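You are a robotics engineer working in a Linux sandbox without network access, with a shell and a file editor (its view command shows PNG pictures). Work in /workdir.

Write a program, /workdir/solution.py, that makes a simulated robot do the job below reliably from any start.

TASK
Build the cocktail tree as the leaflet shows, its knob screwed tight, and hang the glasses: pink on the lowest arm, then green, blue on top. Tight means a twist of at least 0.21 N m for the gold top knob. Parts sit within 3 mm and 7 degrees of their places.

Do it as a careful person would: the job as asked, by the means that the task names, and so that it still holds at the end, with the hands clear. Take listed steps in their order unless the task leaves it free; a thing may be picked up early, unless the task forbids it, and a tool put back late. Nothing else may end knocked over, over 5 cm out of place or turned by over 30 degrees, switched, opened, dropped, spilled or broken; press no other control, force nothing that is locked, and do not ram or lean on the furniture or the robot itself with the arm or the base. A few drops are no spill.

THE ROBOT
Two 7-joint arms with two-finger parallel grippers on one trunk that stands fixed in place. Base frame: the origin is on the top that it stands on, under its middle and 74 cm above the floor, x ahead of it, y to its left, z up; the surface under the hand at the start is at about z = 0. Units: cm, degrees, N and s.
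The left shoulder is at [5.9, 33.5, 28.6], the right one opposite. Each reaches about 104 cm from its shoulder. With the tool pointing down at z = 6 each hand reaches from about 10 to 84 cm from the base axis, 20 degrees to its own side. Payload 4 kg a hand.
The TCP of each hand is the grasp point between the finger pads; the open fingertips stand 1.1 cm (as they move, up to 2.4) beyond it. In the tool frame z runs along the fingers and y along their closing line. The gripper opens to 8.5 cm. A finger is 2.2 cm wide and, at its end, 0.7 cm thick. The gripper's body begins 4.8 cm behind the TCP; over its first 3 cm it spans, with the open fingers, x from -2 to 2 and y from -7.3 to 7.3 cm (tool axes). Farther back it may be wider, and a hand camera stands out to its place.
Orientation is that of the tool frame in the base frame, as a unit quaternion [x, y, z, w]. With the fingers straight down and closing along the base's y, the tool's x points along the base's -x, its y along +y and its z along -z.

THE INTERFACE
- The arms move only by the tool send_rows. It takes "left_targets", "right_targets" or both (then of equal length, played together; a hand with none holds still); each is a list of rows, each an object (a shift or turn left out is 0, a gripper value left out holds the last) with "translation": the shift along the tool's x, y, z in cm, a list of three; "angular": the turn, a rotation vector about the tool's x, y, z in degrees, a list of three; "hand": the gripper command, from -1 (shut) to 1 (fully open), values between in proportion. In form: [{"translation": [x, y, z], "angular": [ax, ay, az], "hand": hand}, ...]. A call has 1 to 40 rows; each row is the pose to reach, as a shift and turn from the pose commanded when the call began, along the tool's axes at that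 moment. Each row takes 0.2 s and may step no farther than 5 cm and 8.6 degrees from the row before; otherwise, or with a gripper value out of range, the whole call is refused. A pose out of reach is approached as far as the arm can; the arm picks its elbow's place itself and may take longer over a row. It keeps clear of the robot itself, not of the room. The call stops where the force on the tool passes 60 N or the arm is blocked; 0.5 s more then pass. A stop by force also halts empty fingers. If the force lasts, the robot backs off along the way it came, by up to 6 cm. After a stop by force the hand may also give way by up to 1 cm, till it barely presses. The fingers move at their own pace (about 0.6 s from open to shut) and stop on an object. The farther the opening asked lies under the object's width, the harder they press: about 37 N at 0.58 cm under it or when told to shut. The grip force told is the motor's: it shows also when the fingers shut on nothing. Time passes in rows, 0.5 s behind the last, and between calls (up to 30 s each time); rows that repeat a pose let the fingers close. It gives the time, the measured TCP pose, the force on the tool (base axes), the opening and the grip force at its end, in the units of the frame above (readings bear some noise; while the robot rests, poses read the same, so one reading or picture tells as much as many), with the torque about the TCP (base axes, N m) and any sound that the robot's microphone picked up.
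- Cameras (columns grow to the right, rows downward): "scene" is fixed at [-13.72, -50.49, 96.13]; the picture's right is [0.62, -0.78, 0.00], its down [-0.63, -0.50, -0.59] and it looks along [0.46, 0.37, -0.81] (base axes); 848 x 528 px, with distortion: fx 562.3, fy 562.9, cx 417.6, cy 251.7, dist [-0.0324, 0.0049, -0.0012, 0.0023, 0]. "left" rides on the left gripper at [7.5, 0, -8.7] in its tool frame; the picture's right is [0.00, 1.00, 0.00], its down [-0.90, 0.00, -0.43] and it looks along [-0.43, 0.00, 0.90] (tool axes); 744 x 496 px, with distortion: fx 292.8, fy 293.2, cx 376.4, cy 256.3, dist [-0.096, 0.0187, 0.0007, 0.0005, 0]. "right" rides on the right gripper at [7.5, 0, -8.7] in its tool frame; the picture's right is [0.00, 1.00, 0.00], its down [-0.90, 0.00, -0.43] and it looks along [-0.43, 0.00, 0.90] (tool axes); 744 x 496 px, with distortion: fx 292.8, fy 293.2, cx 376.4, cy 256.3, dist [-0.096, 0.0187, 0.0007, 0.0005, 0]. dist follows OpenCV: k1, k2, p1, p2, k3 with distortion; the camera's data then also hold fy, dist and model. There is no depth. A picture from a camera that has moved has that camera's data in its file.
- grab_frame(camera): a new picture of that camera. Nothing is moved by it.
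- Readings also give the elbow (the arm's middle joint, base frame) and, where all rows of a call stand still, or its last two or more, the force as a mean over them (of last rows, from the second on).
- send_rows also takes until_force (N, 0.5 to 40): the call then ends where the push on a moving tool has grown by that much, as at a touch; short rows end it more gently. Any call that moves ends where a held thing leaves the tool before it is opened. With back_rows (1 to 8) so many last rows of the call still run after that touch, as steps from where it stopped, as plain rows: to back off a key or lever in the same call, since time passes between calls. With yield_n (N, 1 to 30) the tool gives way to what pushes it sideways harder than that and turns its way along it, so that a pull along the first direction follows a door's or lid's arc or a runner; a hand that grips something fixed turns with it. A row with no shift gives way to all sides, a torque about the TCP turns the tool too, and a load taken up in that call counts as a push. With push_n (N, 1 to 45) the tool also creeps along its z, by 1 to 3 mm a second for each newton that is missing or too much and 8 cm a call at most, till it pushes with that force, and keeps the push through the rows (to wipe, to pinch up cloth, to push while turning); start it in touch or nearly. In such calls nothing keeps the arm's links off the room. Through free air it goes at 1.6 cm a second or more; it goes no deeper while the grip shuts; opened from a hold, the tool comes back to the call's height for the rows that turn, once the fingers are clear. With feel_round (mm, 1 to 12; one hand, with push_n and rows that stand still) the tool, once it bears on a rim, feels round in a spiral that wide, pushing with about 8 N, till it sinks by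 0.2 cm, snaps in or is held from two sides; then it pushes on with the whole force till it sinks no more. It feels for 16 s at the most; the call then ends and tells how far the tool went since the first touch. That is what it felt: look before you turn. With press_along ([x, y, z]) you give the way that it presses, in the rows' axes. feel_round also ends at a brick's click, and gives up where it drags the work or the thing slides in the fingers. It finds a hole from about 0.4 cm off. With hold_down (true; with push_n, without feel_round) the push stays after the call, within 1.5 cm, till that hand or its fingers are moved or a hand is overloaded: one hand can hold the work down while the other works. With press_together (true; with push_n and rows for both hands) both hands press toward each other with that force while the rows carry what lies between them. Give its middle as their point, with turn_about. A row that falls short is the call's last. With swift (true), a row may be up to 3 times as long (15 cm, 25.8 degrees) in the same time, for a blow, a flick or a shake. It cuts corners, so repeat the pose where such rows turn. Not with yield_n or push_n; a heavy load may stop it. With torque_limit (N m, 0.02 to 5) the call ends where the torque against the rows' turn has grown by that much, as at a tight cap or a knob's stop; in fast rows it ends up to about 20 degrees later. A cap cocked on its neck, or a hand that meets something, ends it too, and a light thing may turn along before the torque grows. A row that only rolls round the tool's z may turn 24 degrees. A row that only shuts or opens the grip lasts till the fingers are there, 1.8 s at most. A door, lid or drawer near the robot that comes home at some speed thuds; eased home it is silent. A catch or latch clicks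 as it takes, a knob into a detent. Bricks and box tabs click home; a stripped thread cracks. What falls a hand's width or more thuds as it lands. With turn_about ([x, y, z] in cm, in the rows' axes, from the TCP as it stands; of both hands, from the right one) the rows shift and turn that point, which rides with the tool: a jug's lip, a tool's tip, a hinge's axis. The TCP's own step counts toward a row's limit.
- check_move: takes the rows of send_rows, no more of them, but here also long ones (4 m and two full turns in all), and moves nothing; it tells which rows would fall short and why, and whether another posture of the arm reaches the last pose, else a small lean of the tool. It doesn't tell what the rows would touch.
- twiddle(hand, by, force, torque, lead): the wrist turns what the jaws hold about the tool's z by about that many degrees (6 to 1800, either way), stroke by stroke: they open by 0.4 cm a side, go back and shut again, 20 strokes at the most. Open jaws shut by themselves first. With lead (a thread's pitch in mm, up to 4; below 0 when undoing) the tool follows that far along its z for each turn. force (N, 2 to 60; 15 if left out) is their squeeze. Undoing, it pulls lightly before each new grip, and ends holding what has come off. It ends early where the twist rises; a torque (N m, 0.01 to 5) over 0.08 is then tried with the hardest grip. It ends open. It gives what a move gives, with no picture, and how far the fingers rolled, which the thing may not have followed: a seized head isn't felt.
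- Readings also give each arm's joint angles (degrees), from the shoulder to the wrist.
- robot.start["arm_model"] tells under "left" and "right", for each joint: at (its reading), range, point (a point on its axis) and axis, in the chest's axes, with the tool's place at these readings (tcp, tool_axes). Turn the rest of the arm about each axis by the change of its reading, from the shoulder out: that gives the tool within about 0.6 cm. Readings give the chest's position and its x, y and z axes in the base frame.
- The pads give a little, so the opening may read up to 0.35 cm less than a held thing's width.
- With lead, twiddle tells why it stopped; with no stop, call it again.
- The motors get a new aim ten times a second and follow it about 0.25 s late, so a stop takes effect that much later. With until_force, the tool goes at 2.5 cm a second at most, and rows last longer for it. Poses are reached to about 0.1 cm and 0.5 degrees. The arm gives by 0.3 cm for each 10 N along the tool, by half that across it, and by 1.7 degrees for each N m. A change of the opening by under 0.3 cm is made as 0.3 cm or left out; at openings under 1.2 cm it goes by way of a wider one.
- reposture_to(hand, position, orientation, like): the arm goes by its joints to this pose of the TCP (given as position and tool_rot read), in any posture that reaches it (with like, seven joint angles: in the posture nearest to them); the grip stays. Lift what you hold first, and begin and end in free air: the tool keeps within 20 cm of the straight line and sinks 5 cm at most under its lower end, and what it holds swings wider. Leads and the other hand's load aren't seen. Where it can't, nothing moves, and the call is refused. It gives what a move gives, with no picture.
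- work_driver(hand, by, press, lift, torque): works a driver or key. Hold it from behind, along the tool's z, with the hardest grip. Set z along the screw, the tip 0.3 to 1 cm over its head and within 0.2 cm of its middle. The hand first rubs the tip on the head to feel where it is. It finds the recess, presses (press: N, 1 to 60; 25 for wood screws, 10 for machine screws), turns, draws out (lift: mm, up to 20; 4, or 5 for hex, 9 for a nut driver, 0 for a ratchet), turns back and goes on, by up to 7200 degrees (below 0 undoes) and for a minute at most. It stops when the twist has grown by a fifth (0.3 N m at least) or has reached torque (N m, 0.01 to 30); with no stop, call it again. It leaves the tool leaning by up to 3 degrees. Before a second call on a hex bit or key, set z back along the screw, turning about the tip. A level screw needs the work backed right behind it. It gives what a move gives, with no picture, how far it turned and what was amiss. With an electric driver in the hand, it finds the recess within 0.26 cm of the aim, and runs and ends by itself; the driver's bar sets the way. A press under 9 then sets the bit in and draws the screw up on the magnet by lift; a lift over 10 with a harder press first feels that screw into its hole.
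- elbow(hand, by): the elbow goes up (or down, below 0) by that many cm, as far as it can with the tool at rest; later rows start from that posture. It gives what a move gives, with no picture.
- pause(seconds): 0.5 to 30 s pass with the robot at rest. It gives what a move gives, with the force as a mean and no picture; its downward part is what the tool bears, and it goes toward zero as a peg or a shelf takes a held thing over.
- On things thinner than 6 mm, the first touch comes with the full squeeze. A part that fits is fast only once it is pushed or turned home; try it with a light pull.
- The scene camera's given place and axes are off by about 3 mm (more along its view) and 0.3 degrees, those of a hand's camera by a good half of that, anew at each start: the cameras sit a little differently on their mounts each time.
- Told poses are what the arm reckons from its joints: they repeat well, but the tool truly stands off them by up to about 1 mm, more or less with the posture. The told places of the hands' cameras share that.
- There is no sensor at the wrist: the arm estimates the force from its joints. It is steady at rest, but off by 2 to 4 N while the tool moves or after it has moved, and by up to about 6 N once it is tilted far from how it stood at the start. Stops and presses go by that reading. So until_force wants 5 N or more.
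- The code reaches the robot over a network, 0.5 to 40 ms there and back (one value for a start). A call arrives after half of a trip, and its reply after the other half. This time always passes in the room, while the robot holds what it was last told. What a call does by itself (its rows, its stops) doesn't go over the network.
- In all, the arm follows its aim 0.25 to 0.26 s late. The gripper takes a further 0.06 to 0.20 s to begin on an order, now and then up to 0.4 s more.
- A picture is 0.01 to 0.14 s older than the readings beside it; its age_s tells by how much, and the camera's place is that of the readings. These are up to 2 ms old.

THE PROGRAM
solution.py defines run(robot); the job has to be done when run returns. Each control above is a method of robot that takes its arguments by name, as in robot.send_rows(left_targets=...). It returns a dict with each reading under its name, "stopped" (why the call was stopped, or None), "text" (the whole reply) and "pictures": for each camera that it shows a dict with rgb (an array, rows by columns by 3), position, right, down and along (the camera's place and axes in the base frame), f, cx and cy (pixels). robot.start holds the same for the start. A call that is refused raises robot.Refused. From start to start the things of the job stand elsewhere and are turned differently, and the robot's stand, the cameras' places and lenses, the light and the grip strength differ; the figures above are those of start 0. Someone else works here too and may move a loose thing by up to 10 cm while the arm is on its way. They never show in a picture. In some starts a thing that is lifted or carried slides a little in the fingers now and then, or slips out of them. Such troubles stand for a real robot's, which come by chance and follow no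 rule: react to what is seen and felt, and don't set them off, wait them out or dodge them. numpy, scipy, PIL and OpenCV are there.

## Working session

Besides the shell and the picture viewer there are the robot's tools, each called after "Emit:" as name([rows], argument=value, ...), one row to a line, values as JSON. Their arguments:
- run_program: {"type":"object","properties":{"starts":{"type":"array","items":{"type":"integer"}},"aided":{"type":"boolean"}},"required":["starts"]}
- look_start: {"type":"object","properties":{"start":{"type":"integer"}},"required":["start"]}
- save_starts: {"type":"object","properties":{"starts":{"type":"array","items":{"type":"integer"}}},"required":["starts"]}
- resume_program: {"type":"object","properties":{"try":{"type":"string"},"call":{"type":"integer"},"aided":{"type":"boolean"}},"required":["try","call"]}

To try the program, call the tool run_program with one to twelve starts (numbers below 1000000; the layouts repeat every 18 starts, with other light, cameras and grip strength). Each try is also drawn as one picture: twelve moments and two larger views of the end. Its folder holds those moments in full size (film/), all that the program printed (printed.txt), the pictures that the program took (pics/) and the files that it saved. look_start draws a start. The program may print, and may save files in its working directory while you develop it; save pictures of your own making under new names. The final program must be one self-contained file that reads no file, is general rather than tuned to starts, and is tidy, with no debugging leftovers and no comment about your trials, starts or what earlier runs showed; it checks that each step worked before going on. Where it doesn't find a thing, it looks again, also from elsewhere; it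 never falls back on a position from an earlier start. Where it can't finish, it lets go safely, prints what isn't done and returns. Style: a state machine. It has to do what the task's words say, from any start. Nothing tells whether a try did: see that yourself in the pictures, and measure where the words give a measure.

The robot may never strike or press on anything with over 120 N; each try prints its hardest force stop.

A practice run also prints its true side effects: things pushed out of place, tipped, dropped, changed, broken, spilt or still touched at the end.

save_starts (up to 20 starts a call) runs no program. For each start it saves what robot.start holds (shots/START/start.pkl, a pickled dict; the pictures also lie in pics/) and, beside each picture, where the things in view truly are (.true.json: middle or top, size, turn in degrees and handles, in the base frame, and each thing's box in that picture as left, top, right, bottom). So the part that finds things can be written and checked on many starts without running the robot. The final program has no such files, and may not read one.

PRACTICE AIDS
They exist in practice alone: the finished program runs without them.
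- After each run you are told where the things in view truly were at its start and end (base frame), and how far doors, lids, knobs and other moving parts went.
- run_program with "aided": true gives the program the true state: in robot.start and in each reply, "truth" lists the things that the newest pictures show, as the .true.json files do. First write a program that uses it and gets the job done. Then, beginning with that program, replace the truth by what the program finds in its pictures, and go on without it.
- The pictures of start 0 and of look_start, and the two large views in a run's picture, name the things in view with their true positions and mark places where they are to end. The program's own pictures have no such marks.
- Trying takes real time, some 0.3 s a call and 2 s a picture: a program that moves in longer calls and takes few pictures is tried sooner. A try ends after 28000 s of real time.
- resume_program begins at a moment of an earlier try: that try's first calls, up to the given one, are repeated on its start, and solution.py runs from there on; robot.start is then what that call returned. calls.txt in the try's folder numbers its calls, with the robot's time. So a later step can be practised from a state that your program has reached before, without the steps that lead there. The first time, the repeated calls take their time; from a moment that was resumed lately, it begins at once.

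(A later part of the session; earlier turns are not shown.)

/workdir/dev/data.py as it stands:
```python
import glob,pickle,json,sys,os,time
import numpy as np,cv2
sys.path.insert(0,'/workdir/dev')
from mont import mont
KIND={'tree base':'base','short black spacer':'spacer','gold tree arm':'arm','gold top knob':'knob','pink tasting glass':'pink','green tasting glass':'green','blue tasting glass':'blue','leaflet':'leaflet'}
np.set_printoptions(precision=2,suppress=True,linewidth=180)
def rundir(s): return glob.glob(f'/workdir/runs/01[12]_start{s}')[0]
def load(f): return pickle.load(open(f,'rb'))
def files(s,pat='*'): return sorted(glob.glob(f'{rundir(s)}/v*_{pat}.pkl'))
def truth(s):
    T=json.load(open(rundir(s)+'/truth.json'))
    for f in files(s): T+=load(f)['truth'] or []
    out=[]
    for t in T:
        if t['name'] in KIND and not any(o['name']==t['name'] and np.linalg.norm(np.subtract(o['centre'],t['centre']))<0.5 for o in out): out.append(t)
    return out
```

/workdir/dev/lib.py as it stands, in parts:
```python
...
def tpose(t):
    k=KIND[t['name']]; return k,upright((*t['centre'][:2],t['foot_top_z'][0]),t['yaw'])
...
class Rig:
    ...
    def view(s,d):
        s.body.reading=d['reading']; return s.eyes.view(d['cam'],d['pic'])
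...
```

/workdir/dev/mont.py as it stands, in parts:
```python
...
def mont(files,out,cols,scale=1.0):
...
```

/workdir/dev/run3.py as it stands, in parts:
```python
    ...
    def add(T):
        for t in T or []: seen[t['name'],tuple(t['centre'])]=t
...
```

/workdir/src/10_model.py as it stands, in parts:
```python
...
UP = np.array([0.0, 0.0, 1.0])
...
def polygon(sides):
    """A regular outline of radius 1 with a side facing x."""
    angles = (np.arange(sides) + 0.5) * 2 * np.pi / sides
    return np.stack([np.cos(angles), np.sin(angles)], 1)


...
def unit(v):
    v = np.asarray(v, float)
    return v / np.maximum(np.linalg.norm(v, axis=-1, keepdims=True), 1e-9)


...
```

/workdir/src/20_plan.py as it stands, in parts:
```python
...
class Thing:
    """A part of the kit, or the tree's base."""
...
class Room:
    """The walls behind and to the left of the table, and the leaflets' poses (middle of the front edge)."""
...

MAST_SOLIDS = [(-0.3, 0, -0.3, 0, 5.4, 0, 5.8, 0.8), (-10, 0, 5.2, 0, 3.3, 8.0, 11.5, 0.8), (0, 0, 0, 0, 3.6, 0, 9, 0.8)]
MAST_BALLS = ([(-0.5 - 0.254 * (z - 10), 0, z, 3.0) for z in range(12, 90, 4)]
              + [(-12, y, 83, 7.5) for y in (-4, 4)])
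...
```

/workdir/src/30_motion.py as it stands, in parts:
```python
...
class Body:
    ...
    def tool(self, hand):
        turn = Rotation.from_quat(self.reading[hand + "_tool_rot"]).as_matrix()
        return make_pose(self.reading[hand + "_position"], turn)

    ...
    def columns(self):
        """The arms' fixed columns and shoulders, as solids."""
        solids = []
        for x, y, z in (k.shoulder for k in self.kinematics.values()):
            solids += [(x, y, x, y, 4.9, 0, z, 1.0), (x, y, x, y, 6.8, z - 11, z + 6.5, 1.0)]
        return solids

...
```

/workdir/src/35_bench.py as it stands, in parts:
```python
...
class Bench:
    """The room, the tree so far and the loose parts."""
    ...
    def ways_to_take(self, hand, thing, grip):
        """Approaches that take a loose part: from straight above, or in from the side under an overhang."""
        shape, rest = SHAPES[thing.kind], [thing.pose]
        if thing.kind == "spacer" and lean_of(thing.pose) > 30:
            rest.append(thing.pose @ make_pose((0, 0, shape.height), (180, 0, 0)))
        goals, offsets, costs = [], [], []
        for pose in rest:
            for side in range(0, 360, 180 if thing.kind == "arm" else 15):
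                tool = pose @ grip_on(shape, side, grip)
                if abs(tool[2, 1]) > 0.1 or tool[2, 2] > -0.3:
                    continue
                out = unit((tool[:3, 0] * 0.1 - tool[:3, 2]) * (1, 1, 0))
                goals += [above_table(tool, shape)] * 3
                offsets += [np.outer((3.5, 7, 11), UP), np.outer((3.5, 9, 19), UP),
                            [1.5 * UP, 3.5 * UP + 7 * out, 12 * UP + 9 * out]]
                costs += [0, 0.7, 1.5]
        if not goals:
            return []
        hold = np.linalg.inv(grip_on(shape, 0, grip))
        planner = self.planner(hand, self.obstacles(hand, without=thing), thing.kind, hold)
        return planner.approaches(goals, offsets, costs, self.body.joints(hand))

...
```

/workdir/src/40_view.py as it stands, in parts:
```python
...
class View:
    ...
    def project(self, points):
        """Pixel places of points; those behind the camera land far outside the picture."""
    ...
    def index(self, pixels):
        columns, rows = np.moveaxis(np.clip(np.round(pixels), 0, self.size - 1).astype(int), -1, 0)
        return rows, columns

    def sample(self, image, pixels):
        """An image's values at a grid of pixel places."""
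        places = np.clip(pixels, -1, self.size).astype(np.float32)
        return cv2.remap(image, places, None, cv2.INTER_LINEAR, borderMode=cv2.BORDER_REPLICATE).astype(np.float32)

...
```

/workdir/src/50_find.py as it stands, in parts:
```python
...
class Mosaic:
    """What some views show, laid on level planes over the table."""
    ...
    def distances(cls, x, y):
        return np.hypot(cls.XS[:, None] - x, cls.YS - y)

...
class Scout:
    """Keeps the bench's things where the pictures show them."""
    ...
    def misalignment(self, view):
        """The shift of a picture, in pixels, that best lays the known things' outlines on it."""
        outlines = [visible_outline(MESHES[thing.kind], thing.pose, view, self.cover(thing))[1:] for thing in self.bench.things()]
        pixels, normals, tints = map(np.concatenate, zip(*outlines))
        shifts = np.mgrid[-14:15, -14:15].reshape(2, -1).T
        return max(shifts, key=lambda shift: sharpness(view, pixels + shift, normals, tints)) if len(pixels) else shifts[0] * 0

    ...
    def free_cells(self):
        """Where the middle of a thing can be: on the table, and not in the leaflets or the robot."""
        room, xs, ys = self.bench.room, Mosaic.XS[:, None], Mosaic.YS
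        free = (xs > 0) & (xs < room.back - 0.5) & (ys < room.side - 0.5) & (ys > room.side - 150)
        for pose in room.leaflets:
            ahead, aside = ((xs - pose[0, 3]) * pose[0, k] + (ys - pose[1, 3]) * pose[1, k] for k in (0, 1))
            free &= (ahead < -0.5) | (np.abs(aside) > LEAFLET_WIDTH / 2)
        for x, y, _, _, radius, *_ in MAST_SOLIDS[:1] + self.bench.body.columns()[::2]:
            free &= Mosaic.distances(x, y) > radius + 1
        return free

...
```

```bash
cd /workdir && cat > dev/t12.py <<'E'
from lib import *
def crop(v,c,half,rings,size=520):
    # virtual upright camera looking at c
    z=unit(np.array(c)-v.origin); x=unit(np.cross(z,UP)) if abs(z[2])<0.97 else np.array([0,-1.,0]); x=unit(x-z*(x@z)); y=np.cross(z,x); D=np.linalg.norm(c-v.origin)
    u=np.linspace(-half,half,size); G=c+u[None,:,None]*x+u[:,None,None]*y
    im=(255*(np.clip(v.sample(v.rgb,v.project(G)),0,255)/255)**0.6).astype(np.uint8)[...,::-1].copy()
    for P in rings:
        q=(P-v.origin); q=q/(q@z)[:,None]*D; px=(np.stack([q@x,q@y],1)/half+1)*size/2
        cv2.polylines(im,[(px*8).astype(np.int32)],True,(0,0,255),1,cv2.LINE_AA,3)
    return im
def ring(x,y,z,r): return np.c_[polygon(40)*r+(x,y),np.full(40,z)]
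if __name__=='__main__':
  ims=[]
  for s,p,h in ((19,'P_scene','left'),(19,'B_scene','left'),(32,'P_scene','right'),(34,'A_scene','right'),(27,'P_scene','left'),(18,'A_scene','left')):
    rig=Rig(load(rundir(s)+'/start.pkl')); d=load(files(s,p)[0]); v=rig.view(d); x,y,z=rig.body.kinematics[h].shoulder
    b=Bench(rig.body); b.room=Room(70,99,[]); [b.add(Thing(*tpose(t))) for t in truth(s) if t['name']!='leaflet']; sh=Scout(b).misalignment(v); v.centre=v.centre+sh; print(s,sh,x,y,z,d['reading'][h+'_joint angles'])
    ims.append(crop(v,np.array([x,y,19]),21,[ring(x,y,zz,4.6) for zz in (0,8,15.6,22,28.6)]))
  mont(ims,'/workdir/pics/m1.png',3)
E
cd dev && python3 t12.py
```

```text
19 [-4 -3] 5.99 33.01 28.58 [23.1, 3.1, 3.6, 19.7, -0.4, 85.3, -0.2]
19 [-4 -3] 5.99 33.01 28.58 [-4.3, -6.2, 27.7, 76.0, 2.9, 109.3, -147.2]
32 [-1 -4] 5.993200000000001 -32.9876 28.59 [-7.7, 0.5, -8.4, 19.2, 0.6, 85.4, -0.2]
34 [-3 -4] 6.0232 -32.9876 28.559999999999995 [125.0, -31.1, 79.5, 70.6, 33.3, 111.7, 146.6]
27 [-8  2] 5.9768 33.0124 28.58 [14.7, 3.6, -6.9, 18.9, 1.5, 85.7, 0.0]
18 [-4 -3] 5.98 33.01 28.59 [4.7, 19.3, -35.5, 50.4, 12.0, 113.2, 146.1]
```

View /workdir/pics/m1.png

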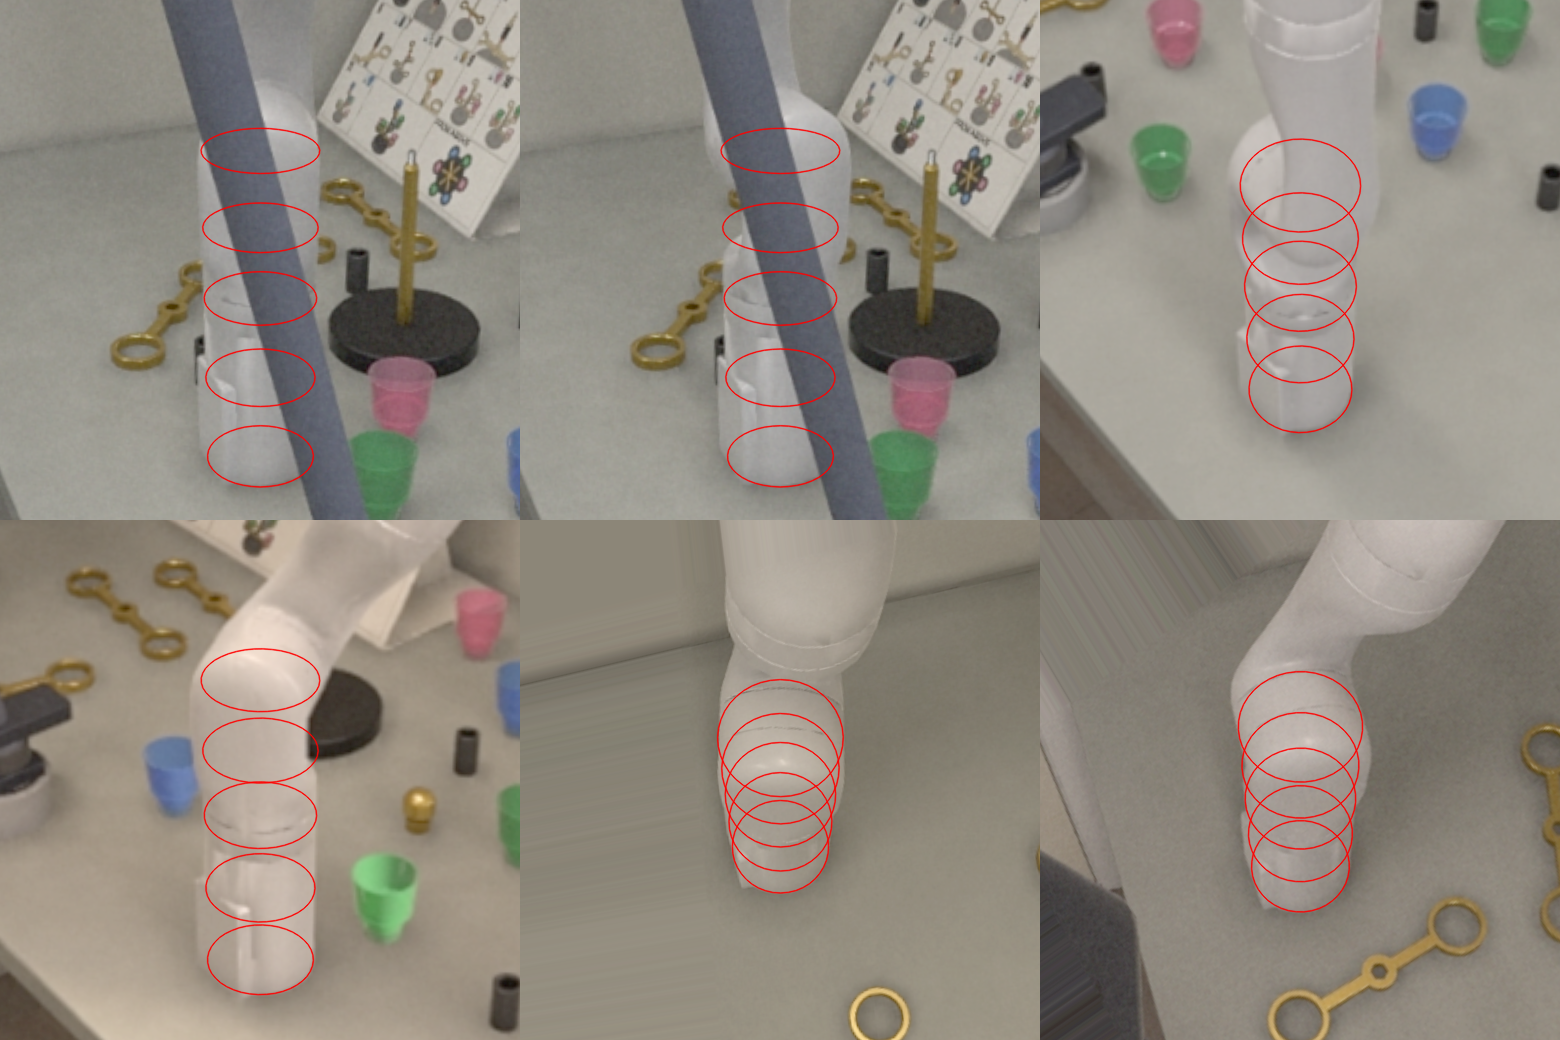

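```bash
cd /workdir && cat > dev/t13.py <<'E'
from t12 import *
ims=[]
def box(x0,x1,y,z): return np.array([(x0,-y,z),(x1,-y,z),(x1,y,z),(x0,y,z)])
for s,p in ((19,'P_scene'),(34,'P_scene'),(27,'P_scene'),(31,'B_right'),(31,'B_left'),(18,'A_scene')):
    rig=Rig(load(rundir(s)+'/start.pkl')); d=load(files(s,p)[0]); v=rig.view(d)
    if 'scene' in p:
        b=Bench(rig.body); b.room=Room(70,99,[]); [b.add(Thing(*tpose(t))) for t in truth(s) if t['name']!='leaflet']; v.centre=v.centre+Scout(b).misalignment(v)
    ims.append(crop(v,np.array([0,0,6]),13,[ring(0,0,0,5.0),ring(0,0,4.5,5.0),box(-11,7.5,2.7,11),box(-11,7.5,2.7,9)]))
mont(ims,'/workdir/pics/m1.png',3)
E
cd dev && python3 t13.py
```

```text
(no output)
```

View /workdir/pics/m1.png

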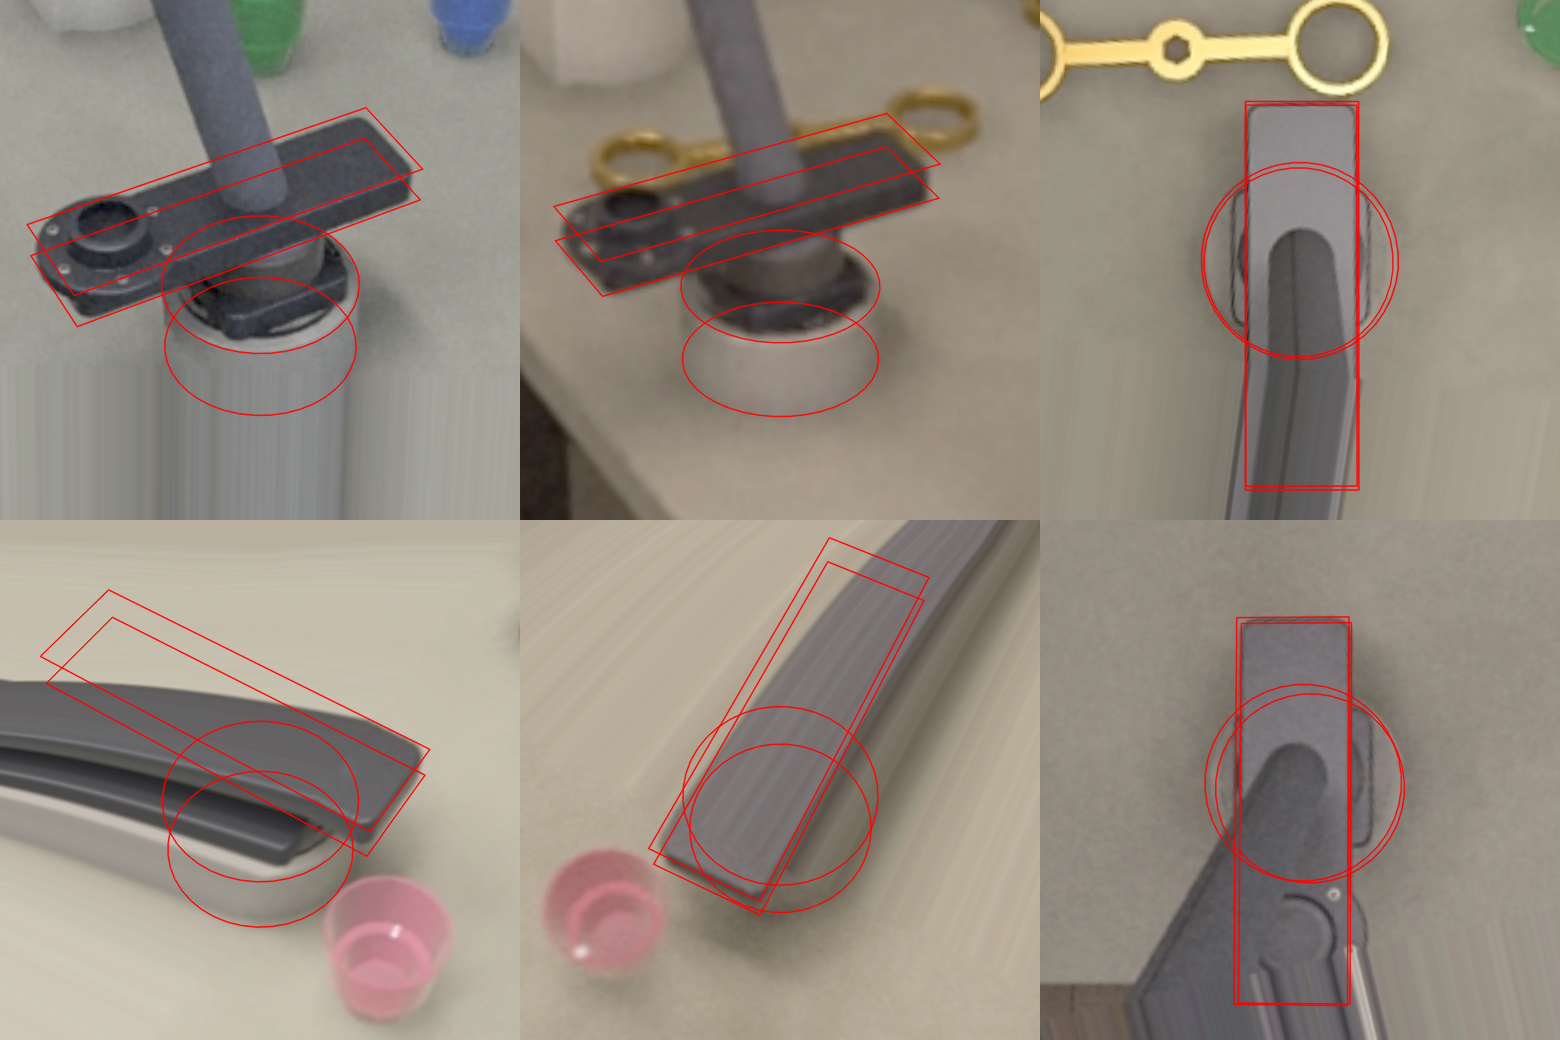

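```bash
cd /workdir && python3 - <<'E'
p='src/20_plan.py'; s=open(p).read()
a=s.index('MAST_SOLIDS ='); b=s.index('MAST_BALLS =')
s=s[:a]+'''MAST_SOLIDS = [(0, 0, 0, 0, 5.05, 0, 6.3, 0.4), (0, 0, 0, 0, 3.3, 6.3, 9.2, 0.4), (-9, 0, 5.7, 0, 1.7, 9.1, 11, 0.4),
               *((-10, y, 6.5, y, 1.0, 9.1, 11, 0.4) for y in (-1.7, 1.7))]
'''+s[b:]
s=s.replace("MAST_BALLS = ([(-0.5 - 0.254 * (z - 10), 0, z, 3.0) for z in range(12, 90, 4)]","MAST_BALLS = ([(-0.2 - 0.254 * (z - 10), 0, z, 2.3) for z in range(12, 90, 3)]")
open(p,'w').write(s)
p='src/30_motion.py'; s=open(p).read()
s=s.replace('''            solids += [(x, y, x, y, 4.9, 0, z, 1.0), (x, y, x, y, 6.8, z - 11, z + 6.5, 1.0)]''','''            solids += [(x, y, x, y, 4.65, 0, z, 0.4), (x - 4, y - 1, x - 4, y + 1, 2.6, 0, 13, 0.4),
                       (x, y, x, y, 5.4, z - 9, z, 0.4), (x, y, x, y, 6.3, z - 5.5, z + 6, 0.4)]''')
open(p,'w').write(s)
p='src/50_find.py'; s=open(p).read()
s=s.replace('''        for x, y, _, _, radius, *_ in MAST_SOLIDS[:1] + self.bench.body.columns()[::2]:
            free &= Mosaic.distances(x, y) > radius + 1''','''        for x, y, _, _, radius, bottom, _, _ in MAST_SOLIDS + self.bench.body.columns():
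            free &= (Mosaic.distances(x, y) > radius + 1) | (bottom > 0)''')
open(p,'w').write(s)
p='src/35_bench.py'; s=open(p).read()
s=s.replace("out = unit((tool[:3, 0] * 0.1 - tool[:3, 2]) * (1, 1, 0))","out = unit((tool[:3, 0] * 0.1 - tool[:3, 2]) * (1, 1, 0))")
open(p,'w').write(s)
E
cd dev && (python3 plantest.py 25 27 19 > /tmp/a.txt 2>&1 &  python3 plantest.py 28 29 31 > /tmp/b.txt 2>&1; wait; cat /tmp/a.txt /tmp/b.txt | sed 's/array//g')
```

```text
25: 10s | knob[26.7 -6.1] l t-20 c1/2 n11 | green[41.4 12.2] l t-45 c1/8 n22 14s
27: 14s | knob[ 26.1 -42.6] r t-20 c2/2 n22 18s
19: 9s | knob[36.3 25.3] l t-20 c1/2 n11 13s
28: 11s | knob[ 43.7 -33. ] r t-20 c1/2 n11 17s
29: 11s | knob[ 13.8 -59.9] r t-20 c2/2 n11 14s
31: 13s | spacer[ 52.2 -13.6] l t0 c1/3 n11 | knob[ 21.2 -45.4] r t-20 c2/2 n22 17s
```

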